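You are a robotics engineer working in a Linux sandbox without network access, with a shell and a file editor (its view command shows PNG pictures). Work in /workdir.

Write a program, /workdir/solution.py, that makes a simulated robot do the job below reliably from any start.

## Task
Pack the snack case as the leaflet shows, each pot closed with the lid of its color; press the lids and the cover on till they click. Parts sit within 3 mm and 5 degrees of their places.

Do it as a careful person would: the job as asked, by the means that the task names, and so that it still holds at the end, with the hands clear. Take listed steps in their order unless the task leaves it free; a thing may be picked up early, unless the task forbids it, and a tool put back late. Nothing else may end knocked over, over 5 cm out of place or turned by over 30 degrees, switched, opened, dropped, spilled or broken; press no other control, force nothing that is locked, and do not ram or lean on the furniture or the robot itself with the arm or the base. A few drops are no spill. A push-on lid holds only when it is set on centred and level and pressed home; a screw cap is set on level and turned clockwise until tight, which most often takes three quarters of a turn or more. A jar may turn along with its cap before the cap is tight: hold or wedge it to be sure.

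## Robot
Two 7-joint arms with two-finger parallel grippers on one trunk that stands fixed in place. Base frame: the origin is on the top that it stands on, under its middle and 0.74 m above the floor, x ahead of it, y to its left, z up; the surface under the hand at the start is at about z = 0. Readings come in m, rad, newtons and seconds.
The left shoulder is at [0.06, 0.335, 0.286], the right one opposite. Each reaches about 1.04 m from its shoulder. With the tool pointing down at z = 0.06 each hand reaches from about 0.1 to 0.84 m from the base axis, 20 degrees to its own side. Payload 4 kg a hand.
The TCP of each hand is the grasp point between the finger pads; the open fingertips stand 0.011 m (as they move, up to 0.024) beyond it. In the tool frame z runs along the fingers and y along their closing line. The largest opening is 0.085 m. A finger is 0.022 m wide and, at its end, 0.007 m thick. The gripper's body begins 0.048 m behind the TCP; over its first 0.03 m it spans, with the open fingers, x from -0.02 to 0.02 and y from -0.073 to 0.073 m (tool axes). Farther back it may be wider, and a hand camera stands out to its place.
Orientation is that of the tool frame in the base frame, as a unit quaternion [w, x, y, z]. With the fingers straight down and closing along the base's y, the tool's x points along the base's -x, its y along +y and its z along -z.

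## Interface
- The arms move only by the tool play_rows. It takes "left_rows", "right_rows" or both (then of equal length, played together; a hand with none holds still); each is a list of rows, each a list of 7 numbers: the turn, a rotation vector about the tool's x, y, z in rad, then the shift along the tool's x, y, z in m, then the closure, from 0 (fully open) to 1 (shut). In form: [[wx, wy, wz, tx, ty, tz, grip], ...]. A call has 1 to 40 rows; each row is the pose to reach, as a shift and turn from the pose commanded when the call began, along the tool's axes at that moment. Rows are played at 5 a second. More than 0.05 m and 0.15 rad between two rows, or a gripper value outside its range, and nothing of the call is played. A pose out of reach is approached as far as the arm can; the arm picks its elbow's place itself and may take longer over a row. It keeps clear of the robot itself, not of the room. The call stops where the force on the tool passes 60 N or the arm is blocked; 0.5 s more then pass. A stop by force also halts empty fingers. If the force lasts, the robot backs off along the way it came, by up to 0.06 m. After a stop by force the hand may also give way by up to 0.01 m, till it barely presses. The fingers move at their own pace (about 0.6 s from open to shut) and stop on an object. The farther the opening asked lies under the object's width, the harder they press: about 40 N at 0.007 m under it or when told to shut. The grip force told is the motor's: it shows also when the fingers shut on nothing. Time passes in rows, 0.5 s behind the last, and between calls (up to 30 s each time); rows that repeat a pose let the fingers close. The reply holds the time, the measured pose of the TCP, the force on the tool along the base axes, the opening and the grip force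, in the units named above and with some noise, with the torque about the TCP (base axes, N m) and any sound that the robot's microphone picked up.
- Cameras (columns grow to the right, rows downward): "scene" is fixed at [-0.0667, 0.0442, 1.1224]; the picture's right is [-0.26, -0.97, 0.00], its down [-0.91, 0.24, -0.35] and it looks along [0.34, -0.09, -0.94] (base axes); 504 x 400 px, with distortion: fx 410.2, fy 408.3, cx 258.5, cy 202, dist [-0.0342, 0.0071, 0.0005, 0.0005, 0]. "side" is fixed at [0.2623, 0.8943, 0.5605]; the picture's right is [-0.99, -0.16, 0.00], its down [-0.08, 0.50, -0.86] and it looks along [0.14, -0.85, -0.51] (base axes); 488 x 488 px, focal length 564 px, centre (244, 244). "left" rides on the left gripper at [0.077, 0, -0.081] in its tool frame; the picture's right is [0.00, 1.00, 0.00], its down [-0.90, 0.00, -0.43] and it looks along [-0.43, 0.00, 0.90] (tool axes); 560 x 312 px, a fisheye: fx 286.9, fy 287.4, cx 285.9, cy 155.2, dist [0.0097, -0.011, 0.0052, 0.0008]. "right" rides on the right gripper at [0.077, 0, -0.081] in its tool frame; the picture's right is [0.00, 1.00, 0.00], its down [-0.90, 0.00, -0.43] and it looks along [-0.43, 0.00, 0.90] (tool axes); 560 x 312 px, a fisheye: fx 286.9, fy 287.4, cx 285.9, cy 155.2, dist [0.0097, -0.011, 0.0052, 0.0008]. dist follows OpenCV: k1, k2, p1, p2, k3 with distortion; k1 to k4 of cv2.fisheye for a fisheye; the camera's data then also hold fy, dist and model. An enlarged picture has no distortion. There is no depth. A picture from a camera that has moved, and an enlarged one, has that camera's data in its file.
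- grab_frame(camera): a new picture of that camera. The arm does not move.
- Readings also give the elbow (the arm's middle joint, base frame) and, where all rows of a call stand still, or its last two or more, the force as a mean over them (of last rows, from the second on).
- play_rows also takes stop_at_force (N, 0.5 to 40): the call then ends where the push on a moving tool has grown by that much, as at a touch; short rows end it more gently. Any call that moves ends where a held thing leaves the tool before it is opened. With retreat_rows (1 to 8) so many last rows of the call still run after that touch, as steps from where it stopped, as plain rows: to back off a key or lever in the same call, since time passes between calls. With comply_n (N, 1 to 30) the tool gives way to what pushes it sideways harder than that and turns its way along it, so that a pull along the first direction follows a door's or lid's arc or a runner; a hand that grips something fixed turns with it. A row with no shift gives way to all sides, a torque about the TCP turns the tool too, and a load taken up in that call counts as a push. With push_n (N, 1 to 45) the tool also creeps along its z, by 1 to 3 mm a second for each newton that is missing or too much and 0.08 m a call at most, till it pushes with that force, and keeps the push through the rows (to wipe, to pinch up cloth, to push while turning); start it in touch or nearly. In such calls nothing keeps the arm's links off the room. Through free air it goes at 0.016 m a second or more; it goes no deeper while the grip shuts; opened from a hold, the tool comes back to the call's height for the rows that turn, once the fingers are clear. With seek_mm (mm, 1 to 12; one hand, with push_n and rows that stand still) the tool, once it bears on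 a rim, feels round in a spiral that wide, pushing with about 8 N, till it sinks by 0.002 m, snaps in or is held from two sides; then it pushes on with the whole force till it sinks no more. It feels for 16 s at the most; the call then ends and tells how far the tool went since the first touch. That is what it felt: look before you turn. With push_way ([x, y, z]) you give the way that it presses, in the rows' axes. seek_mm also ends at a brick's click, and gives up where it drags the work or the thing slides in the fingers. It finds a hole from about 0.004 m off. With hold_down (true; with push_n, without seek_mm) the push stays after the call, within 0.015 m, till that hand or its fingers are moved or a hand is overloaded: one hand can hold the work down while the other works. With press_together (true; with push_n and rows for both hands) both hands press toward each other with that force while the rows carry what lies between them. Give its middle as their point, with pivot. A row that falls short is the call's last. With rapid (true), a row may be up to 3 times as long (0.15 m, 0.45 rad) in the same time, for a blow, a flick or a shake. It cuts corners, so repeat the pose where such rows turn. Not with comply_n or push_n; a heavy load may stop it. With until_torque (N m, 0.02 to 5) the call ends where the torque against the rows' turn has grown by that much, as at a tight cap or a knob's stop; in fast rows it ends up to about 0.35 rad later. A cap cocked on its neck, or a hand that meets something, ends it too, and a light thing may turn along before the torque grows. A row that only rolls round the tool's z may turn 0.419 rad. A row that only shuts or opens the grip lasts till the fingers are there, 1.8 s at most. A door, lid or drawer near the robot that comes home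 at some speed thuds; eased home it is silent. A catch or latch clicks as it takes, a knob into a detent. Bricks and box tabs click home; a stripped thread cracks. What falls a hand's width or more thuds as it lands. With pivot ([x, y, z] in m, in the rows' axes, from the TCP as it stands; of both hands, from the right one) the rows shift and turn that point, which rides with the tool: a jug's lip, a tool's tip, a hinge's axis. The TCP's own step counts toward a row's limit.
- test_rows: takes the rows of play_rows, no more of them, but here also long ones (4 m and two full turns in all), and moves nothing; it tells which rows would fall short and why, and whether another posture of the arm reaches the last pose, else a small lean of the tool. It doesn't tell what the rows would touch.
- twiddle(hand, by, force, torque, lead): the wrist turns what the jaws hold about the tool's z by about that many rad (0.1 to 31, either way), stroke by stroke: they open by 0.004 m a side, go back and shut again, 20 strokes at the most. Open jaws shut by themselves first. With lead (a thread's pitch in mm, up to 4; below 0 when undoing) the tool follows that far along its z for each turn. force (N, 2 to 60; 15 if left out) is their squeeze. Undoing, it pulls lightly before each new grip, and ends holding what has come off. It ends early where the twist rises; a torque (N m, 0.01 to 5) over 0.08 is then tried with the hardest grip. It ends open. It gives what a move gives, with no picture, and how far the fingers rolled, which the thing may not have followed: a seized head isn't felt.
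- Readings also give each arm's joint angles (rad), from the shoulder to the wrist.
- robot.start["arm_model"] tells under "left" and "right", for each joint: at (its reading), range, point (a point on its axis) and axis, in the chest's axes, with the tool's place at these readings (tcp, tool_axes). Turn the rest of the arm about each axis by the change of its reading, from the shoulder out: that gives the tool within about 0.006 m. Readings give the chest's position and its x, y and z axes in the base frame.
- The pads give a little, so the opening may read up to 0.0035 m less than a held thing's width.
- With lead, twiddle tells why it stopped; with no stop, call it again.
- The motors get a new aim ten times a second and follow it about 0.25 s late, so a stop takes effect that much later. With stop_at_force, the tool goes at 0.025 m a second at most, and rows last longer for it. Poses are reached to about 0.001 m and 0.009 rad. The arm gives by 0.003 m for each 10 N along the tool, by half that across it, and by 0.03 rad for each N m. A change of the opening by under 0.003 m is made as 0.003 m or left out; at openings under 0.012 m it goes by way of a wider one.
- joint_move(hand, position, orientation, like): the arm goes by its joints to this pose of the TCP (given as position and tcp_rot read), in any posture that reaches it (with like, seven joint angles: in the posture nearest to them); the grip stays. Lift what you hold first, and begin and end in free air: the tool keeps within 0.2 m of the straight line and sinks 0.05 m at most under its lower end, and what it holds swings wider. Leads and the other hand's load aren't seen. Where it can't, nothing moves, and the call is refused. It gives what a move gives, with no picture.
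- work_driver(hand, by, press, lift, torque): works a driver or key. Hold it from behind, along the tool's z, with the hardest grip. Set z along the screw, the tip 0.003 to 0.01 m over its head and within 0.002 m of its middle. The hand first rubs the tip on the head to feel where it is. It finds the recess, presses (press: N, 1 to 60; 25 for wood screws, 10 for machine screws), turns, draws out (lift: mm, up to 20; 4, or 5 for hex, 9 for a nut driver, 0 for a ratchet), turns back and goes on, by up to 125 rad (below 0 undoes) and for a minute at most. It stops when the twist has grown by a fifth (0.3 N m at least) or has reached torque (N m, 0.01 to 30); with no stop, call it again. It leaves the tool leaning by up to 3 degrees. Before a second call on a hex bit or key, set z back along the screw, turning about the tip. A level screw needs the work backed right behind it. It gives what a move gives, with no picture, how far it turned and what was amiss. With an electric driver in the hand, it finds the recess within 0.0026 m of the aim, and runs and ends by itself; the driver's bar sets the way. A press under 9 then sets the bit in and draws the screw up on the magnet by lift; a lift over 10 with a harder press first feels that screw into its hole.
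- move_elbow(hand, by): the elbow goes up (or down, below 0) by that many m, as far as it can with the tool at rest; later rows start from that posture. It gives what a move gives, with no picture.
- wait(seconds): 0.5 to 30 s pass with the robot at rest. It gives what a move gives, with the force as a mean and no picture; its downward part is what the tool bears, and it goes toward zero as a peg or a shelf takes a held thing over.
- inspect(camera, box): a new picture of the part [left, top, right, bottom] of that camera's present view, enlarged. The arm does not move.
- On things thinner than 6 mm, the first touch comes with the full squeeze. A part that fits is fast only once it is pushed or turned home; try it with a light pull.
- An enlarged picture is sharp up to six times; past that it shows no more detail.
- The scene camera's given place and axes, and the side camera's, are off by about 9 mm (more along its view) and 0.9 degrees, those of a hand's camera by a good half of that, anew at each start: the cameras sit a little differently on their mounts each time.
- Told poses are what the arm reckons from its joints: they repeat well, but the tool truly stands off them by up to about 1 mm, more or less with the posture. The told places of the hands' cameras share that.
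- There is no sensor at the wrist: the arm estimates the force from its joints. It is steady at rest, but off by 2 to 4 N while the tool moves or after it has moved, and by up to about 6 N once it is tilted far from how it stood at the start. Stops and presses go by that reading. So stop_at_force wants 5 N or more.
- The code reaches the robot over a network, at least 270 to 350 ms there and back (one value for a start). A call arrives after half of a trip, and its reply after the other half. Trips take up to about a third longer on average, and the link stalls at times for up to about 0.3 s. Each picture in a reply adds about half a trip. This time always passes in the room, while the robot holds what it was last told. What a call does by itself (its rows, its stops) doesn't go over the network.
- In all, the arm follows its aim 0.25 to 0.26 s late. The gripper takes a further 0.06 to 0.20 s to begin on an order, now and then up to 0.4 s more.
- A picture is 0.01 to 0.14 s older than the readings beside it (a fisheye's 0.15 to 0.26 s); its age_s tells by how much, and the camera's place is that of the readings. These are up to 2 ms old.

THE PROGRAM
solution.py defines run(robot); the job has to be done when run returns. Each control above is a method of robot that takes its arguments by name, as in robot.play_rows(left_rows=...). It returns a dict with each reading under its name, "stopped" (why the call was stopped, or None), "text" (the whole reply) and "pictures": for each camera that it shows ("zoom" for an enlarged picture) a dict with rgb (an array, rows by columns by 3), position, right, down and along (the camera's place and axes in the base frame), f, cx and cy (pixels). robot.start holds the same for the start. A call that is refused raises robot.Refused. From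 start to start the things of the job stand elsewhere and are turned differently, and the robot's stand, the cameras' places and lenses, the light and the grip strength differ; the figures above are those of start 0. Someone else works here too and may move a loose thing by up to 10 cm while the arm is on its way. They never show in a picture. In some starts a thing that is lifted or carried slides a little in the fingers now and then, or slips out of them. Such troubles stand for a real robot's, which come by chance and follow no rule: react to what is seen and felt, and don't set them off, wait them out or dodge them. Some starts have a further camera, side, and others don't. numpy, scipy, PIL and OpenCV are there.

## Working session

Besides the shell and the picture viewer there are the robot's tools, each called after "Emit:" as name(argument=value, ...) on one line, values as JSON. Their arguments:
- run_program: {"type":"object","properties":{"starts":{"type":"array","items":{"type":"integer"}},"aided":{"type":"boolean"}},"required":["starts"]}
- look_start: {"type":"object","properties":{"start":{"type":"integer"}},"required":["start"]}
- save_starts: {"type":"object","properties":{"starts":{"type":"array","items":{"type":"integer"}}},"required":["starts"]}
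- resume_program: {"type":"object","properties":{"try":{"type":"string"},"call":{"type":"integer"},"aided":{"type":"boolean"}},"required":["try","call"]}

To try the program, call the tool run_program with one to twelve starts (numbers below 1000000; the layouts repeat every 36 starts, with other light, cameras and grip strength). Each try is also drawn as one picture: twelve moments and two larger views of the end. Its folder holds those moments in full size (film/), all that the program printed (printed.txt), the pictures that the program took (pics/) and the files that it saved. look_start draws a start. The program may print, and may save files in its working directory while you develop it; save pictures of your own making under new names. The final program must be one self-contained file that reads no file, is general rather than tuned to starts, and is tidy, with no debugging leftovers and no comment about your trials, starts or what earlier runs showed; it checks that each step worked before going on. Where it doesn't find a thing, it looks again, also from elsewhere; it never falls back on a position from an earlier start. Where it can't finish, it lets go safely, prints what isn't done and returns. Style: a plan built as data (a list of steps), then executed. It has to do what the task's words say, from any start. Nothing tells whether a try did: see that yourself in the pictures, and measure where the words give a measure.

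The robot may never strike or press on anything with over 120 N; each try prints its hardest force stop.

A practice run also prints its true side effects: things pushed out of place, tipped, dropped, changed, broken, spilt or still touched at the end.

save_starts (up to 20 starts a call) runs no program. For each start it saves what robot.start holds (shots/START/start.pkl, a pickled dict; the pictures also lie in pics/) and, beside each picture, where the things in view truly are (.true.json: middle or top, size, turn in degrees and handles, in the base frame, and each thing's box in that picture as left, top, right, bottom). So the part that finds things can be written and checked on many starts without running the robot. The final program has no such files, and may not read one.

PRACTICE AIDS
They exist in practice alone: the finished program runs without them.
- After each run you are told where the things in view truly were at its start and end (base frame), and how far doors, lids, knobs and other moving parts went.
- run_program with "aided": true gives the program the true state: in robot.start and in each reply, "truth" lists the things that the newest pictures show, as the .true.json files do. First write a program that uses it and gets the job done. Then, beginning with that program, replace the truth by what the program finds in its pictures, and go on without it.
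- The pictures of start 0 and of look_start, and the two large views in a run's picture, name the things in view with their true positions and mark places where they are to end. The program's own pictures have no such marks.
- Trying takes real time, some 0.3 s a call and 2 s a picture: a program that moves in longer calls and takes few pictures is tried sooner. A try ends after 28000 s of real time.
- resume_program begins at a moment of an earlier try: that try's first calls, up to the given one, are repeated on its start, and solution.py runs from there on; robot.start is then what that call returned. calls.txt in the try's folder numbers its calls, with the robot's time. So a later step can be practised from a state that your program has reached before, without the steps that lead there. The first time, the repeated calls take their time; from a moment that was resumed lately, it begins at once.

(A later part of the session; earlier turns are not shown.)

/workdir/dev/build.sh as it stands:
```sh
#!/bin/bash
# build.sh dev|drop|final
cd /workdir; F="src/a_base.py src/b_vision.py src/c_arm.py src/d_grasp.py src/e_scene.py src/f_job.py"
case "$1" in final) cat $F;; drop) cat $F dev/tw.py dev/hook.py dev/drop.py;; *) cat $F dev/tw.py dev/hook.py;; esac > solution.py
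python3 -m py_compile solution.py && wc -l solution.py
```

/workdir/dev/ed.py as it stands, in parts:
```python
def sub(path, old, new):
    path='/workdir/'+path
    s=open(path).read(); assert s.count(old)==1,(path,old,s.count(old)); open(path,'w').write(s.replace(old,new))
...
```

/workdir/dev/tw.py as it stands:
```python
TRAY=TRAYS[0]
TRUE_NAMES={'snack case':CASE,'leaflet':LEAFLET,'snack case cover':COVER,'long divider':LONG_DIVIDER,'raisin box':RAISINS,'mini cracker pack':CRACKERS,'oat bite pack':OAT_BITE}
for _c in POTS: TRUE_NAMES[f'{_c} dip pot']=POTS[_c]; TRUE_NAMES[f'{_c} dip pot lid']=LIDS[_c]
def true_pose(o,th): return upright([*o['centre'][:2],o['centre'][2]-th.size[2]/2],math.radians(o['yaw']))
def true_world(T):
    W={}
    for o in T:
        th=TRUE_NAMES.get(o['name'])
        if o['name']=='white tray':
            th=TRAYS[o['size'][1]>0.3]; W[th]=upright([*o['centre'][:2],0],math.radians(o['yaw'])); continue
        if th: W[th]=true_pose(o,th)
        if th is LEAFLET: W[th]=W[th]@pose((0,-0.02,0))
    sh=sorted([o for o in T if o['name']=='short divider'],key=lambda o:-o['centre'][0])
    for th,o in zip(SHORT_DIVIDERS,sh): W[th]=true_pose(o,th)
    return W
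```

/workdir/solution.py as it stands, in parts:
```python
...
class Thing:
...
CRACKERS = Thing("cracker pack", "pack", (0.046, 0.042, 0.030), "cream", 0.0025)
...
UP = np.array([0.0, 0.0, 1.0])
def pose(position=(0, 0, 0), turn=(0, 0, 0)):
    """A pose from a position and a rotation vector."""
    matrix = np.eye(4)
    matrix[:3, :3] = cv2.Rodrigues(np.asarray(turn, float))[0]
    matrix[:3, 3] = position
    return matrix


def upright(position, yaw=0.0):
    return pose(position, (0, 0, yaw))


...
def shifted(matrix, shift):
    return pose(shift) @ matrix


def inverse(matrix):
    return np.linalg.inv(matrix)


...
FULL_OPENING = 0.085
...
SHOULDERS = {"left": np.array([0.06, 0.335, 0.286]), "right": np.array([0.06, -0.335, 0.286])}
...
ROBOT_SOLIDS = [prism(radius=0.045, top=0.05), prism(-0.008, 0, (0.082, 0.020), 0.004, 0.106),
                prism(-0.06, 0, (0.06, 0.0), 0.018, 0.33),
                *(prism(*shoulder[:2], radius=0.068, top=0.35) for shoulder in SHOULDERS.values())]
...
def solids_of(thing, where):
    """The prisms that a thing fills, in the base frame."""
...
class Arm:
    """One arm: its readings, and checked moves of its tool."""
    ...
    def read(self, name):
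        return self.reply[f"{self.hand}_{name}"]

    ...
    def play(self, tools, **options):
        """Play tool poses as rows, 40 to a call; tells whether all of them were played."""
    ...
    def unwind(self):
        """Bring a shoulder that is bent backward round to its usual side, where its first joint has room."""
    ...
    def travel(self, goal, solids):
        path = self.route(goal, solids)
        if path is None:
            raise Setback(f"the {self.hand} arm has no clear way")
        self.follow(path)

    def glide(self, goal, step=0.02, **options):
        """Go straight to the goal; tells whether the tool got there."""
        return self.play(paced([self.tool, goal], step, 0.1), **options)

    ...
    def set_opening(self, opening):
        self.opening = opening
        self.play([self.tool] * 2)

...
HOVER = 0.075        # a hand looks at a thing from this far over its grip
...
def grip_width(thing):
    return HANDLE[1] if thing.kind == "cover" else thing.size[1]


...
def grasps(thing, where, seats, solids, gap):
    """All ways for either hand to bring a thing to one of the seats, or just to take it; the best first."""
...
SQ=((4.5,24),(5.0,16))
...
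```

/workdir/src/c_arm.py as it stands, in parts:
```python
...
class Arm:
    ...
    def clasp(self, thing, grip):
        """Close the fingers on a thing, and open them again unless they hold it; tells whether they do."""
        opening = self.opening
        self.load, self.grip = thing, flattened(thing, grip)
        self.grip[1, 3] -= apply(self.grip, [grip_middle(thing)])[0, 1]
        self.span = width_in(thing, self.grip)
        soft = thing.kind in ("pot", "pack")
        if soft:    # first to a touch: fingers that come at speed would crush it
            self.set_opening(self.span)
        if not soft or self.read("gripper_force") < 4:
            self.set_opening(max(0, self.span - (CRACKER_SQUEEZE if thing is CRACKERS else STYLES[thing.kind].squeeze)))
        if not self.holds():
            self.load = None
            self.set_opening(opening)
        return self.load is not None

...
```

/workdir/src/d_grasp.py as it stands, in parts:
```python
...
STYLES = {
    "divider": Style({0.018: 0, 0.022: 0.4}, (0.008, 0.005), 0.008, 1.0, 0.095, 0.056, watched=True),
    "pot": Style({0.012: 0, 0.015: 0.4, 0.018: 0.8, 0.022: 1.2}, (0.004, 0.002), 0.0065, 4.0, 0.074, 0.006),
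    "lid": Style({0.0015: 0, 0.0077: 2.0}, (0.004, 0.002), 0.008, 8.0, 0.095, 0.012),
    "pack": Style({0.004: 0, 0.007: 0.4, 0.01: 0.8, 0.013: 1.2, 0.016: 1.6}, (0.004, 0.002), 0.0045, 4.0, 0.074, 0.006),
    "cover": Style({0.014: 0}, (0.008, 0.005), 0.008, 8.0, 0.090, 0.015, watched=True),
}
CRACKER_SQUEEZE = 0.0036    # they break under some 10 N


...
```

```bash
cd /workdir; cat runs/043_start109/calls.txt | cut -c1-120 | sed -n 18,63p | awk '{printf "%s | ", $0} END {print ""}' | cut -c1-2500; cat dev/hook.py | head -60
```

```text
18 43.0 s play_rows | 19 45.4 s wait | 20 46.7 s play_rows | 21 47.9 s play_rows | 22 50.3 s wait | 23 51.5 s play_rows | 24 52.8 s play_rows | 25 55.1 s wait | 26 56.4 s play_rows | 27 57.7 s play_rows | 28 60.1 s wait | 29 61.4 s play_rows | 30 62.6 s play_rows | 31 64.9 s wait | 32 66.2 s play_rows | 33 67.5 s play_rows | 34 69.9 s wait | 35 71.2 s play_rows | 36 72.4 s play_rows | 37 74.8 s wait | 38 76.0 s play_rows | 39 77.3 s play_rows | 40 79.7 s wait | 41 81.0 s play_rows | 42 82.3 s play_rows | 43 84.7 s wait | 44 86.0 s play_rows | 45 87.2 s play_rows | 46 89.6 s wait | 47 90.8 s play_rows | 48 92.1 s play_rows | 49 94.5 s wait | 50 95.7 s play_rows | 51 97.0 s play_rows | 52 99.4 s wait | 53 101.2 s play_rows | 54 102.4 s play_rows | 55 104.8 s wait | 56 106.1 s play_rows | 57 107.4 s play_rows | 58 109.7 s wait | 59 111.0 s play_rows | 60 112.2 s play_rows | 61 114.6 s wait | 62 115.9 s play_rows | 63 117.5 s play_rows | 


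# ======== development hooks ========
import json,time,sys,pickle,traceback
_real_run=run
class _Rec:
    def __init__(s,robot): s.r=robot; s.start=robot.start; s.Refused=robot.Refused; s.log=[('start',{},s.strip(robot.start))]; s.T=robot.start.get('truth',[]); s.t=0; s.n=0
    def strip(s,r):
        r=dict(r); r['pictures']={k:{a:b for a,b in p.items() if a!='rgb'} for k,p in r.get('pictures',{}).items()}; return r
    def __getattr__(s,name):
        def call(**k):
            s.n+=1
            try: r=getattr(s.r,name)(**k)
            except s.Refused as e: s.log.append((name,k,str(e))); print('   refused',name,str(e)[:150]); raise
            s.log.append((name,k,s.strip(r))); s.t=r.get('t',s.t)
            if name in('grab_frame','inspect'): s.T=r.get('truth',[])
            ex=[l[:110] for l in r['text'].split('\n') if l.startswith(('stopped','heard')) or 'out of reach' in l]
            if 'push_n' in k: h='left' if 'left_rows' in k else 'right'; ex.append(f"push {k['push_n']} {r[h+'_wrist_force']} {np.round(1000*np.array(r[h+'_position']),1)}")
            if ex and name!='test_rows': print(f'   [{s.n}]',' | '.join(ex).replace('the force on the tool changed by as much as was asked','touch')[:100])
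            return r
        return call
def _true(th,near):
    c=[o for o in REC.T if TRUE_NAMES.get(o['name']) is th or (o['name']=='short divider' and th in SHORT_DIVIDERS)]
    if not c: return None
    o=min(c,key=lambda o:distance(true_pose(o,th),near)); return true_pose(o,th),o
def _cmp(th,w,rel=None):
    t=_true(th,w)
    if t is None: return 'unseen'
    T=t[0]; c=_true(CASE,w)
    if rel is not None and c: T=rel@inverse(c[0])@T
    d=1000*(middle_of(th,w)-middle_of(th,T)); y=0 if is_round(th) else math.degrees(wrap(yaw_of(w)-yaw_of(T),math.pi))
    return f"{'!!' if np.linalg.norm(d)>2.6 else ''}e({d[0]:.1f},{d[1]:.1f},{d[2]:.1f},{y:.1f}) tilt {math.degrees(tilt_of(w)):.0f}/{t[1]['tilt']}"
_fit=fit; SC=[]
def fit(*a,**k):
    s=_fit(*a,**k); SC.append(f'{a[0].kind[:2]}{100*s.score:.0f}/{s.points}')
    if FITHOOK: FITHOOK(s,*a,**k)
    return s
FITHOOK=None
def _wrap(cls,name,after,before=None):
    f=getattr(cls,name)
    def g(self,*a,**k):
        if before: print(f'[{REC.n}] {REC.t:.0f}s',before(self,*a,**k))
        if after: SC.clear()
        r=f(self,*a,**k)
        if after: print(f'  [{REC.n}] {name}',after(self,r,*a,**k),' '.join(SC[-7:]))
        return r
    setattr(cls,name,g)
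_wrap(Packer,'carry_out',None,lambda s,st:'== '+st.thing.name)
_wrap(Packer,'set_aside',None,lambda s,a:'!! set_aside')
_wrap(Packer,'look_closely',None,lambda s,t:'!! look_closely '+t.name+' '+' '.join(SC[-2:]))
_wrap(Scene,'examine',lambda s,r,th,*a,**k:(SC.clear(),f"!! {th.name} {r} "+(f"{np.round(s.world[th][:3,3],3)} "+_cmp(th,s.world[th]) if r else ''))[1])
_wrap(Scene,'search',None,lambda s,t,*a:'!! search '+t.name)
_wrap(Packer,'nudge',None,lambda s,t:'!! nudge')
_wrap(Packer,'make_room',None,lambda s,t:'!! nudge make_room')
_wrap(Packer,'hand_over',lambda s,r,g,st:f"holder {s.holder() and s.holder().hand}",lambda s,g,st:f'!! hand_over {g.hand} tilt {tilt_of(g.grip):.2f}')
_wrap(Packer,'pass_load',lambda s,r,g,t,grip:f"{r} widths {g.width} {t.width}")
_wrap(Packer,'clear_hands',None,lambda s:'== end')
_wrap(Packer,'press',lambda s,r,st:'')
_wrap(Packer,'regroup',None,lambda s:'!! regroup '+' '.join(SC[-5:]))
_wrap(Packer,'review',None,lambda s,st:'== review')
```

```bash
cd /workdir; cat > dev/sq5.py <<'EOF'


def run(robot):
    arms={h:Arm(robot,h) for h in SHOULDERS}; W=true_world(robot.start['truth'])
    S=lambda *skip: np.vstack([solids_of(k,v) for k,v in W.items() if k not in skip]+[ROBOT_SOLIDS])
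    for a in arms.values(): a.unwind()
    for a in list(arms.values())[::-1]: a.travel(a.rest,S())
    th=Thing("cracker pack", "pack", (0.042, 0.046, 0.030), "cream", 0.0025); at=W[CRACKERS]@upright((0,0,0),math.pi/2)
    w=grip_width(th); g=grasps(th,at,[at],S(CRACKERS),0.004)[0]; a=arms[g.hand]
    take=at@inverse(g.grip); a.opening=w+0.008
    a.travel(shifted(take,UP*HOVER),S()); a.glide(take,0.01)
    for sq,count in SQ:
        out=[]; zero=0
        for n in range(count):
            a.opening=w+0.008; a.play([take@pose((0,0.0007*(-1)**n,0))]*2); t=a.reply['t']
            a.set_opening(w-sq/1000); f=a.read('gripper_force'); x='X'*bool(a.reply['stopped']); d=1000*(w-a.width)
            if x: print(a.reply['text'][:300])
            t=a.reply['t']-t
            a.reply=robot.wait(seconds=1.5); f2=a.read('gripper_force'); d2=1000*(w-a.width)
            zero+=f2<0.5
            if zero>2: break
            out.append(f"{f:.0f}{x}/{d:.1f}"+(f">{f2:.0f}/{d2:.1f}" if abs(f-f2)>2 else '')+(f"({t:.1f}s)" if t>1.45 else ''))
        print(sq,*out)
    a.set_opening(w+0.008); a.glide(shifted(take,UP*HOVER))
EOF
(cat src/*.py dev/tw.py; echo "SQ=((5.5,12),(6.5,12),(8,4))"; cat dev/sq5.py) > solution.py; python3 -m py_compile solution.py
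```

```text
(no output)
```

Emit:
run_program(starts=[109,111], aided=true)

```text
start 109: the program ran to its end; ended at 112 s after 57 calls; force stops 0; side effects: case crackers broken; picture: runs/044_start109/film.png
truly, at the start (base frame, m): snack case middle [0.361, -0.099, 0.028], turned -92.0 degrees; long divider middle [0.297, -0.404, 0.03], turned -90.0 degrees; short divider middle [0.257, -0.404, 0.03], turned -90.0 degrees; short divider middle [0.217, -0.403, 0.03], turned -90.0 degrees; red dip pot middle [0.36, 0.223, 0.023], turned -89.0 degrees; yellow dip pot middle [0.361, 0.138, 0.023], turned -89.0 degrees; blue dip pot middle [0.321, 0.299, 0.023], turned -6.0 degrees; raisin box middle [0.448, 0.194, 0.016], turned -113.0 degrees; mini cracker pack middle [0.45, 0.28, 0.02], turned 148.0 degrees; oat bite pack middle [0.171, 0.111, 0.01], turned 52.0 degrees; red dip pot lid middle [0.218, 0.032, 0.006], turned 152.0 degrees; yellow dip pot lid middle [0.269, 0.155, 0.011], turned 109.0 degrees; blue dip pot lid middle [0.225, -0.157, 0.006], turned -70.0 degrees; snack case cover middle [0.406, -0.404, 0.02], turned -90.0 degrees; leaflet middle [0.637, -0.084, 0.133], turned -88.0 degrees; white tray middle [0.36, 0.223, 0.006], turned -89.0 degrees
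truly, at the end (base frame, m): snack case middle [0.361, -0.099, 0.028], turned -92.0 degrees; long divider middle [0.297, -0.404, 0.03], turned -90.0 degrees; short divider middle [0.257, -0.404, 0.03], turned -90.0 degrees; short divider middle [0.217, -0.403, 0.03], turned -90.0 degrees; red dip pot middle [0.36, 0.223, 0.023], turned -89.0 degrees; yellow dip pot middle [0.361, 0.138, 0.023], turned -89.0 degrees; blue dip pot middle [0.321, 0.299, 0.023], turned -6.0 degrees; raisin box middle [0.448, 0.194, 0.016], turned -113.0 degrees; mini cracker pack middle [0.45, 0.28, 0.02], turned 148.0 degrees; oat bite pack middle [0.171, 0.111, 0.01], turned 52.0 degrees; red dip pot lid middle [0.218, 0.032, 0.006], turned 152.0 degrees; yellow dip pot lid middle [0.269, 0.155, 0.011], turned 109.0 degrees; blue dip pot lid middle [0.225, -0.157, 0.006], turned -70.0 degrees; snack case cover middle [0.406, -0.404, 0.02], turned -90.0 degrees; white tray middle [0.36, 0.223, 0.006], turned -89.0 degrees; white tray middle [0.342, -0.404, 0.012], turned -90.0 degrees
5.5 7/3.6(1.9s) 10/4.1(1.9s) 5/4.4(2.3s) 4/4.4 29/6.8>0/5.2 0/5.2
6.5 1/6.0 0/5.7 1/6.3 0/6.0
8 6/7.6 26/8.4>0/7.9 0/7.9(1.7s)

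start 111: the program ran to its end; ended at 77 s after 42 calls; force stops 0; side effects: case crackers broken; picture: runs/044_start111/film.png
truly, at the start (base frame, m): snack case middle [0.355, -0.04, 0.028], turned -90.0 degrees; long divider middle [0.303, -0.33, 0.03], turned -87.0 degrees; short divider middle [0.263, -0.332, 0.03], turned -87.0 degrees; short divider middle [0.223, -0.334, 0.03], turned -87.0 degrees; red dip pot middle [0.365, 0.25, 0.023], turned -88.0 degrees; yellow dip pot middle [0.102, 0.139, 0.018], turned 2.0 degrees; blue dip pot middle [0.362, 0.335, 0.023], turned -88.0 degrees; raisin box middle [0.48, 0.206, 0.016], turned 101.0 degrees; mini cracker pack middle [0.23, -0.004, 0.015], turned 96.0 degrees; oat bite pack middle [0.483, 0.438, 0.01], turned 158.0 degrees; red dip pot lid middle [0.337, 0.438, 0.006], turned 22.0 degrees; yellow dip pot lid middle [0.254, 0.356, 0.011], turned -136.0 degrees; blue dip pot lid middle [0.335, 0.174, 0.011], turned 127.0 degrees; snack case cover middle [0.411, -0.323, 0.02], turned -87.0 degrees; leaflet middle [0.641, -0.079, 0.133], turned -91.0 degrees; white tray middle [0.365, 0.25, 0.006], turned -88.0 degrees
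truly, at the end (base frame, m): snack case middle [0.355, -0.04, 0.028], turned -90.0 degrees; long divider middle [0.303, -0.33, 0.03], turned -87.0 degrees; short divider middle [0.263, -0.332, 0.03], turned -87.0 degrees; short divider middle [0.223, -0.334, 0.03], turned -87.0 degrees; red dip pot middle [0.365, 0.25, 0.023], turned -88.0 degrees; yellow dip pot middle [0.102, 0.139, 0.018], turned 2.0 degrees; blue dip pot middle [0.362, 0.335, 0.023], turned -88.0 degrees; raisin box middle [0.48, 0.206, 0.016], turned 101.0 degrees; mini cracker pack middle [0.23, -0.005, 0.015], turned 96.0 degrees; oat bite pack middle [0.483, 0.438, 0.01], turned 158.0 degrees; red dip pot lid middle [0.337, 0.438, 0.006], turned 22.0 degrees; yellow dip pot lid middle [0.254, 0.356, 0.011], turned -136.0 degrees; blue dip pot lid middle [0.335, 0.174, 0.011], turned 127.0 degrees; snack case cover middle [0.411, -0.323, 0.02], turned -87.0 degrees; white tray middle [0.365, 0.25, 0.006], turned -88.0 degrees; white tray middle [0.347, -0.327, 0.012], turned -87.0 degrees
5.5 8/3.2 10/3.6 10/4.0>0/5.6 0/5.6
6.5 0/6.7 0/6.7
8 0/8.0 0/7.6
```

```bash
cd /workdir; cat > dev/sq6.py <<'EOF'


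def run(robot):
    arms={h:Arm(robot,h) for h in SHOULDERS}; W=true_world(robot.start['truth'])
    S=lambda *skip: np.vstack([solids_of(k,v) for k,v in W.items() if k not in skip]+[ROBOT_SOLIDS])
    for a in arms.values(): a.unwind()
    for a in list(arms.values())[::-1]: a.travel(a.rest,S())
    th=CRACKERS; at=W[th]
    w=grip_width(th); g=grasps(th,at,[at],S(CRACKERS),0.004)[0]; a=arms[g.hand]
    take=at@inverse(g.grip); a.opening=w+0.008
    a.travel(shifted(take,UP*HOVER),S())
    def close(base,sqs,at):
        rows=a.rows([at@pose((0,0,-0.001)),at,at,at])
        for row,sq in zip(rows[a.hand+'_rows'],sqs): row[6]=1-(base-sq/1000)/FULL_OPENING
        a.reply=robot.play_rows(**rows); a.aim=a.tool; a.opening=base-sqs[-1]/1000
    out=[]
    for more in (0,1,1.5,2,2.5):
        a.set_opening(w+0.008); close(w,(4.5,4.5+more,4.5+more,4.5+more),a.tool); out.append(f'{more}:{1000*(w-a.width):.1f}')
    print('free',*out)
    a.set_opening(w+0.008); a.glide(take,0.01)
    for sq,more,count in SQ:
        out=[]; zero=0
        for n in range(count):
            a.opening=w+0.008; at=take@pose((0,0.0007*(-1)**n,0)); a.play([at]*2); t=a.reply['t']
            close(w,(sq,sq+more,sq+more,sq+more),at); f=a.read('gripper_force'); x='X'*bool(a.reply['stopped']); d=1000*(w-a.width)
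            t=a.reply['t']-t
            a.reply=robot.wait(seconds=1.5); f2=a.read('gripper_force'); d2=1000*(w-a.width)
            zero+=f2<0.5
            if zero>2: break
            out.append(f"{f:.0f}{x}/{d:.1f}"+(f">{f2:.0f}/{d2:.1f}" if abs(f-f2)>2 else '')+(f"({t:.1f}s)" if t>1.95 else ''))
        print(sq,more,*out)
    a.set_opening(w+0.008); a.glide(shifted(take,UP*HOVER))
EOF
(cat src/*.py dev/tw.py; echo "SQ=((4.3,1.4,20),(3,1.4,12))"; cat dev/sq6.py) > solution.py; python3 -m py_compile solution.py
```

```text
(no output)
```

Emit:
run_program(starts=[109,111,101], aided=true)

```text
start 109: the program ran to its end; ended at 110 s after 56 calls; force stops 0; side effects: case crackers broken; picture: runs/045_start109/film.png
truly, at the start (base frame, m): snack case middle [0.361, -0.099, 0.028], turned -92.0 degrees; long divider middle [0.297, -0.404, 0.03], turned -90.0 degrees; short divider middle [0.257, -0.404, 0.03], turned -90.0 degrees; short divider middle [0.217, -0.403, 0.03], turned -90.0 degrees; red dip pot middle [0.36, 0.223, 0.023], turned -89.0 degrees; yellow dip pot middle [0.361, 0.138, 0.023], turned -89.0 degrees; blue dip pot middle [0.321, 0.299, 0.023], turned -6.0 degrees; raisin box middle [0.448, 0.194, 0.016], turned -113.0 degrees; mini cracker pack middle [0.45, 0.28, 0.02], turned 148.0 degrees; oat bite pack middle [0.171, 0.111, 0.01], turned 52.0 degrees; red dip pot lid middle [0.218, 0.032, 0.006], turned 152.0 degrees; yellow dip pot lid middle [0.269, 0.155, 0.011], turned 109.0 degrees; blue dip pot lid middle [0.225, -0.157, 0.006], turned -70.0 degrees; snack case cover middle [0.406, -0.404, 0.02], turned -90.0 degrees; leaflet middle [0.637, -0.084, 0.133], turned -88.0 degrees; white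 tray middle [0.36, 0.223, 0.006], turned -89.0 degrees
truly, at the end (base frame, m): snack case middle [0.361, -0.099, 0.028], turned -92.0 degrees; long divider middle [0.297, -0.404, 0.03], turned -90.0 degrees; short divider middle [0.257, -0.404, 0.03], turned -90.0 degrees; short divider middle [0.217, -0.403, 0.03], turned -90.0 degrees; red dip pot middle [0.36, 0.223, 0.023], turned -89.0 degrees; yellow dip pot middle [0.361, 0.138, 0.023], turned -89.0 degrees; blue dip pot middle [0.321, 0.299, 0.023], turned -6.0 degrees; raisin box middle [0.448, 0.194, 0.016], turned -113.0 degrees; mini cracker pack middle [0.45, 0.279, 0.02], turned 148.0 degrees; oat bite pack middle [0.171, 0.111, 0.01], turned 52.0 degrees; red dip pot lid middle [0.218, 0.032, 0.006], turned 152.0 degrees; yellow dip pot lid middle [0.269, 0.155, 0.011], turned 109.0 degrees; blue dip pot lid middle [0.225, -0.157, 0.006], turned -70.0 degrees; snack case cover middle [0.406, -0.404, 0.02], turned -90.0 degrees; white tray middle [0.36, 0.223, 0.006], turned -89.0 degrees; white tray middle [0.342, -0.404, 0.012], turned -90.0 degrees
free 0:4.9 1:5.5 1.5:5.5 2:6.0 2.5:6.8
4.3 1.4 11/3.6 9/3.9(2.2s) 7/3.6 9/3.9 0X/5.5(2.4s) 0/5.2 0/5.2 0/5.2
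3 1.4 0/3.9 0/4.9

start 111: the program ran to its end; ended at 77 s after 41 calls; force stops 0; side effects: case crackers broken; picture: runs/045_start111/film.png
truly, at the start (base frame, m): snack case middle [0.355, -0.04, 0.028], turned -90.0 degrees; long divider middle [0.303, -0.33, 0.03], turned -87.0 degrees; short divider middle [0.263, -0.332, 0.03], turned -87.0 degrees; short divider middle [0.223, -0.334, 0.03], turned -87.0 degrees; red dip pot middle [0.365, 0.25, 0.023], turned -88.0 degrees; yellow dip pot middle [0.102, 0.139, 0.018], turned 2.0 degrees; blue dip pot middle [0.362, 0.335, 0.023], turned -88.0 degrees; raisin box middle [0.48, 0.206, 0.016], turned 101.0 degrees; mini cracker pack middle [0.23, -0.004, 0.015], turned 96.0 degrees; oat bite pack middle [0.483, 0.438, 0.01], turned 158.0 degrees; red dip pot lid middle [0.337, 0.438, 0.006], turned 22.0 degrees; yellow dip pot lid middle [0.254, 0.356, 0.011], turned -136.0 degrees; blue dip pot lid middle [0.335, 0.174, 0.011], turned 127.0 degrees; snack case cover middle [0.411, -0.323, 0.02], turned -87.0 degrees; leaflet middle [0.641, -0.079, 0.133], turned -91.0 degrees; white tray middle [0.365, 0.25, 0.006], turned -88.0 degrees
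truly, at the end (base frame, m): snack case middle [0.355, -0.04, 0.028], turned -90.0 degrees; long divider middle [0.303, -0.33, 0.03], turned -87.0 degrees; short divider middle [0.263, -0.332, 0.03], turned -87.0 degrees; short divider middle [0.223, -0.334, 0.03], turned -87.0 degrees; red dip pot middle [0.365, 0.25, 0.023], turned -88.0 degrees; yellow dip pot middle [0.102, 0.139, 0.018], turned 2.0 degrees; blue dip pot middle [0.362, 0.335, 0.023], turned -88.0 degrees; raisin box middle [0.48, 0.206, 0.016], turned 101.0 degrees; mini cracker pack middle [0.229, -0.004, 0.015], turned 96.0 degrees; oat bite pack middle [0.483, 0.438, 0.01], turned 158.0 degrees; red dip pot lid middle [0.337, 0.438, 0.006], turned 22.0 degrees; yellow dip pot lid middle [0.254, 0.356, 0.011], turned -136.0 degrees; blue dip pot lid middle [0.335, 0.174, 0.011], turned 127.0 degrees; snack case cover middle [0.411, -0.323, 0.02], turned -87.0 degrees; white tray middle [0.365, 0.25, 0.006], turned -88.0 degrees; white tray middle [0.347, -0.327, 0.012], turned -87.0 degrees
free 0:4.8 1:4.8 1.5:6.0 2:6.8 2.5:6.8
4.3 1.4 10/3.6 0/4.4(2.1s) 0/5.2
3 1.4 0/4.0 0/4.4

start 101: the program ran to its end; ended at 75 s after 38 calls; force stops 0; side effects: case crackers broken; picture: runs/045_start101/film.png
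truly, at the start (base frame, m): snack case middle [0.355, -0.09, 0.028], turned -90.0 degrees; long divider middle [0.305, -0.38, 0.03], turned -88.0 degrees; short divider middle [0.265, -0.381, 0.03], turned -88.0 degrees; short divider middle [0.225, -0.383, 0.03], turned -88.0 degrees; red dip pot middle [0.348, 0.198, 0.023], turned -89.0 degrees; yellow dip pot middle [0.488, -0.008, 0.018], turned 66.0 degrees; blue dip pot middle [0.302, 0.107, 0.023], turned -172.0 degrees; raisin box middle [0.376, 0.103, 0.016], turned 16.0 degrees; mini cracker pack middle [0.285, 0.429, 0.015], turned -114.0 degrees; oat bite pack middle [0.484, 0.407, 0.01], turned -15.0 degrees; red dip pot lid middle [0.282, 0.208, 0.011], turned -86.0 degrees; yellow dip pot lid middle [0.074, 0.159, 0.006], turned 118.0 degrees; blue dip pot lid middle [0.201, -0.087, 0.006], turned -164.0 degrees; snack case cover middle [0.414, -0.375, 0.02], turned -88.0 degrees; leaflet middle [0.635, -0.09, 0.133], turned -90.0 degrees; white tray middle [0.348, 0.198, 0.006], turned -89.0 degrees
truly, at the end (base frame, m): snack case middle [0.355, -0.09, 0.028], turned -90.0 degrees; long divider middle [0.305, -0.38, 0.03], turned -88.0 degrees; short divider middle [0.265, -0.381, 0.03], turned -88.0 degrees; short divider middle [0.225, -0.383, 0.03], turned -88.0 degrees; red dip pot middle [0.348, 0.198, 0.023], turned -89.0 degrees; yellow dip pot middle [0.488, -0.008, 0.018], turned 66.0 degrees; blue dip pot middle [0.302, 0.107, 0.023], turned -172.0 degrees; raisin box middle [0.376, 0.103, 0.016], turned 16.0 degrees; mini cracker pack middle [0.285, 0.43, 0.015], turned -114.0 degrees; oat bite pack middle [0.484, 0.407, 0.01], turned -15.0 degrees; red dip pot lid middle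 [0.282, 0.208, 0.011], turned -86.0 degrees; yellow dip pot lid middle [0.074, 0.159, 0.006], turned 118.0 degrees; blue dip pot lid middle [0.201, -0.087, 0.006], turned -164.0 degrees; snack case cover middle [0.414, -0.375, 0.02], turned -88.0 degrees; white tray middle [0.348, 0.198, 0.006], turned -89.0 degrees; white tray middle [0.35, -0.378, 0.012], turned -88.0 degrees
free 0:4.8 1:5.5 1.5:5.5 2:6.7 2.5:6.7
4.3 1.4 0X/4.3(2.0s) 0/5.5
3 1.4 0/4.3 0/4.3
```

```bash
cd /workdir/dev; cat > e.py <<'EOF'
from ed import sub
sub('../src/c_arm.py', '''        soft = thing.kind in ("pot", "pack")
        if soft:    # first to a touch: fingers that come at speed would crush it
            self.set_opening(self.span)
        if not soft or self.read("gripper_force") < 4:
            self.set_opening(max(0, self.span - (CRACKER_SQUEEZE if thing is CRACKERS else STYLES[thing.kind].squeeze)))
''', '''        self.set_opening(max(0, self.span - STYLES[thing.kind].squeeze))
''')
sub('../src/d_grasp.py', '''CRACKER_SQUEEZE = 0.0036    # they break under some 10 N
''', '')
sub('../src/d_grasp.py', '(0.004, 0.002), 0.0045, 4.0', '(0.004, 0.002), 0.006, 4.0')
EOF
python3 e.py; cd ..; dev/build.sh final; awk 'length>120' solution.py; sed -n 95,215p src/f_job.py
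```

```text
2188 solution.py
        for arm in self.arms:
            if arm.load and not arm.holds():
                self.missing[arm.load] = arm.trail[0] @ arm.grip
                arm.load = None
            if arm.tool[2, 3] < 0.11 and not arm.glide(shifted(arm.tool, UP * (0.12 - arm.tool[2, 3]))):
                arm.glide(shifted(arm.tool, (0.04, 0, 0.04)), stop_at_force=8)     # away from the robot's body

    # Taking

    def seats(self, step):
        return equal_seats(step.thing, self.seat(step))

    def beneath(self, step):
        """The pot beside which the fingers have to pass when they hold its lid."""
        return [POTS[step.thing.colour]] if step.thing.kind == "lid" else []

    def choices(self, step):
        """The grasps to try, each with its gap: those that bring a thing to its seat come first."""
        thing, where = step.thing, self.world[step.thing]
        solids, small = self.solids(thing, *self.beneath(step)), thing in SMALL_THINGS
        aims = [self.seats(step), []][:1 + small] if is_upright(where) else [[]]
        for seats, gap in [*itertools.product(aims, STYLES[thing.kind].gaps), ([], TIGHT_GAP)]:
            fit_for_use = [grasp for grasp in grasps(thing, where, seats, solids, gap)
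                           if not (small and seats and grasp.cost > AWKWARD)
                           and not any(same_pose(where @ inverse(grasp.grip), tool, 0.005, 0.3) for tool in self.tried)]
            for arm in sorted(self.arms, key=lambda arm: bool(fit_for_use) and arm.hand != fit_for_use[0].hand):
                yield from [(arm, grasp, gap) for grasp in fit_for_use if grasp.hand == arm.hand][:10]

    def adopt(self, grasp, step):
        self.turn = None if grasp.seat is None else inverse(self.seat(step)) @ grasp.seat

    def approach(self, step):
        """Choose a grasp, and bring its hand over the thing."""
        for arm, grasp, gap in self.choices(step):
            self.park(self.other(arm))
            arm.opening = width_in(step.thing, grasp.grip) + 2 * gap
            tool = self.world[step.thing] @ inverse(grasp.grip)
            path = arm.route(shifted(tool, UP * HOVER), self.obstacles(arm), then=[tool])
            if path:
                self.tried.append(tool)
                arm.follow(path)
                self.tried.pop()
                self.adopt(grasp, step)
                return arm, grasp.grip
        self.make_room(step.thing)
        raise Setback("no hand could take it where it lay")

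    def take(self, step):
        thing, planned = step.thing, self.world[step.thing]
        arm, grip = self.approach(step)
        self.measure(thing, arm.look(), 0.004 if thing.kind == "divider" else 0.012)
        if stray(thing, self.world[thing], planned)[0] > 0.007:
            raise Setback("it has shifted")
        tool = self.world[thing] @ inverse(grip)
        self.tried.append(tool)
        arm.play(paced([arm.tool, shifted(tool, UP * HOVER * 0.8), tool], 0.01, 0.1), stop_at_force=8)
        self.measure(thing, arm.look(), 0.004)
        off = (inverse(arm.tool) @ self.world[thing] - grip)[:3, 3]
        if np.linalg.norm(off) > 0.003 or not arm.clasp(thing, shifted(grip, off)):
            arm.glide(shifted(tool, UP * HOVER))
            self.lose(thing)
        self.tried.pop()
        del self.world[thing]
        if self.turn is None and thing not in SMALL_THINGS and can_stand(arm.grip):
            for grasp in with_seats(arm.hand, thing, arm.grip[None], np.zeros(1), self.seats(step), self.solids()):
                self.adopt(grasp, step)
        lift = UP * max(STYLES[thing.kind].carry - corners_of(thing, arm.held)[:, 2].min(), 0.03)
        under_post = clearance(arm.balls(), [arm.tool], ROBOT_SOLIDS[:3])[0] < 0.012
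        self.move(arm, shifted(arm.tool, lift + 0.03 * under_post * unit(arm.held[:3, 3] * (1, 1, 0))))

    def make_room(self, thing):
        """Take out what sits in the cell into which a thing has fallen, or else shift the thing."""
        fallen = thing in self.contents() and middle_of(thing, self.world[thing])[2] < FLOOR + LID_SEAT
        for step in map(self.in_effect, PLAN if fallen else ()):
            if (step.thing is not thing and step.thing in SMALL_THINGS and step.support is CASE and self.sits(step)
                    and distance(self.world[thing], self.seat(step)) < CELL * 0.6):
                self.take(step)
                self.set_aside(self.holder())
                self.doubt(thing)
                return
        self.nudge(thing)

    def nudge(self, thing):
        """Draw a thing under the shut fingertips to where there is more room for them."""
        middle = middle_of(thing, self.world[thing])
        goals = self.free_places(thing, middle)[:1]
        if thing in self.contents() and thing in SMALL_THINGS:
            cells = np.array(list(itertools.product((-COLUMN, 0, COLUMN), (-ROW, ROW), [0])))
            off_the_walls = 0.003 * (thing.kind == "lid") * np.sign(cells)      # they are higher than the dividers
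            goals = apply(self.world[CASE], cells - off_the_walls)
        way = (min(goals, key=lambda goal: math.dist(goal, middle)) - middle) * (1, 1, 0)
        above = corners_of(thing, self.world[thing])[:, 2].max() - middle[2] + 0.025
        angles = np.array(list(itertools.product(np.arange(24) * math.pi / 12, (0, 0.2, -0.2, 0.4, -0.4))))
        tools = np.array([tool_pose(middle, *angle) @ pose(-UP * tip_reach(0)) for angle in angles])
        self.tried = []
        self.doubt(thing)
        for arm in self.arms[::1 if middle[1] > 0 else -1]:
            self.park(self.other(arm))
            arm.opening = 0.0
            tool = self.go_to_best(arm, tools, 4 * np.abs(angles[:, 1]), above)
            if tool is not None:
                arm.glide(shifted(tool, -UP * 0.008), 0.004, stop_at_force=6)
                goal = shifted(arm.tool, unit(way) * min(np.linalg.norm(way), 0.04))
                arm.play([arm.tool] * 3 + paced([arm.tool, goal], 0.002, 0.1) + [goal], push_n=6)
                arm.glide(shifted(arm.tool, UP * HOVER), 0.004)
                return

    # Turning over

    def hand_over(self, giver, step):
        """Turn the load right way up by passing it to the other hand."""
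        thing, taker = giver.load, self.other(giver)
        self.park(taker)
        taker.opening = grip_width(thing) + 2 * PASSING_GAP
        seats = [] if thing in SMALL_THINGS else self.seats(step)
        for grasp in receiving_grasps(giver, taker, seats, self.solids())[:3]:
            between = giver.grip @ inverse(grasp.grip)
            for tool in meetings(giver, taker, between, self.solids())[:2]:
                with self.swung(giver, [tool]) as there:
                    with self.swung(taker, [tool @ between @ BACK, tool @ between] if there else []) as met:
                        if met and self.pass_load(giver, taker, grasp.grip):Traceback (most recent call last):
  File "/workdir/dev/e.py", line 2, in <module>
    sub('../src/c_arm.py', '''        soft = thing.kind in ("pot", "pack")
    ~~~^^^^^^^^^^^^^^^^^^^^^^^^^^^^^^^^^^^^^^^^^^^^^^^^^^^^^^^^^^^^^^^^^^^
            if soft:    # first to a touch: fingers that come at speed would crush it
            ^^^^^^^^^^^^^^^^^^^^^^^^^^^^^^^^^^^^^^^^^^^^^^^^^^^^^^^^^^^^^^^^^^^^^^^^^
    ...<3 lines>...
    ''', '''        self.set_opening(max(0, self.span - STYLES[thing.kind].squeeze))
    ^^^^^^^^^^^^^^^^^^^^^^^^^^^^^^^^^^^^^^^^^^^^^^^^^^^^^^^^^^^^^^^^^^^^^^^^^^^^^^^^
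    ''')
    ^^^^
  File "/workdir/dev/ed.py", line 3, in sub
    s=open(path).read(); assert s.count(old)==1,(path,old,s.count(old)); open(path,'w').write(s.replace(old,new))
      ~~~~^^^^^^
FileNotFoundError: [Errno 2] No such file or directory: '/workdir/../src/c_arm.py'
```

```bash
cd /workdir/dev; sed -i "s#'../src/#'src/#" e.py; python3 e.py; cd ..; dev/build.sh final; awk 'length>120' solution.py; grep -n -A12 "def clasp" solution.py; cp solution.py dev/final_046.py
```

```text
2183 solution.py
1147:    def clasp(self, thing, grip):
1148-        """Close the fingers on a thing, and open them again unless they hold it; tells whether they do."""
1149-        opening = self.opening
1150-        self.load, self.grip = thing, flattened(thing, grip)
1151-        self.grip[1, 3] -= apply(self.grip, [grip_middle(thing)])[0, 1]
1152-        self.span = width_in(thing, self.grip)
1153-        self.set_opening(max(0, self.span - STYLES[thing.kind].squeeze))
1154-        if not self.holds():
1155-            self.load = None
1156-            self.set_opening(opening)
1157-        return self.load is not None
1158-
1159-    def release(self, gap):
```

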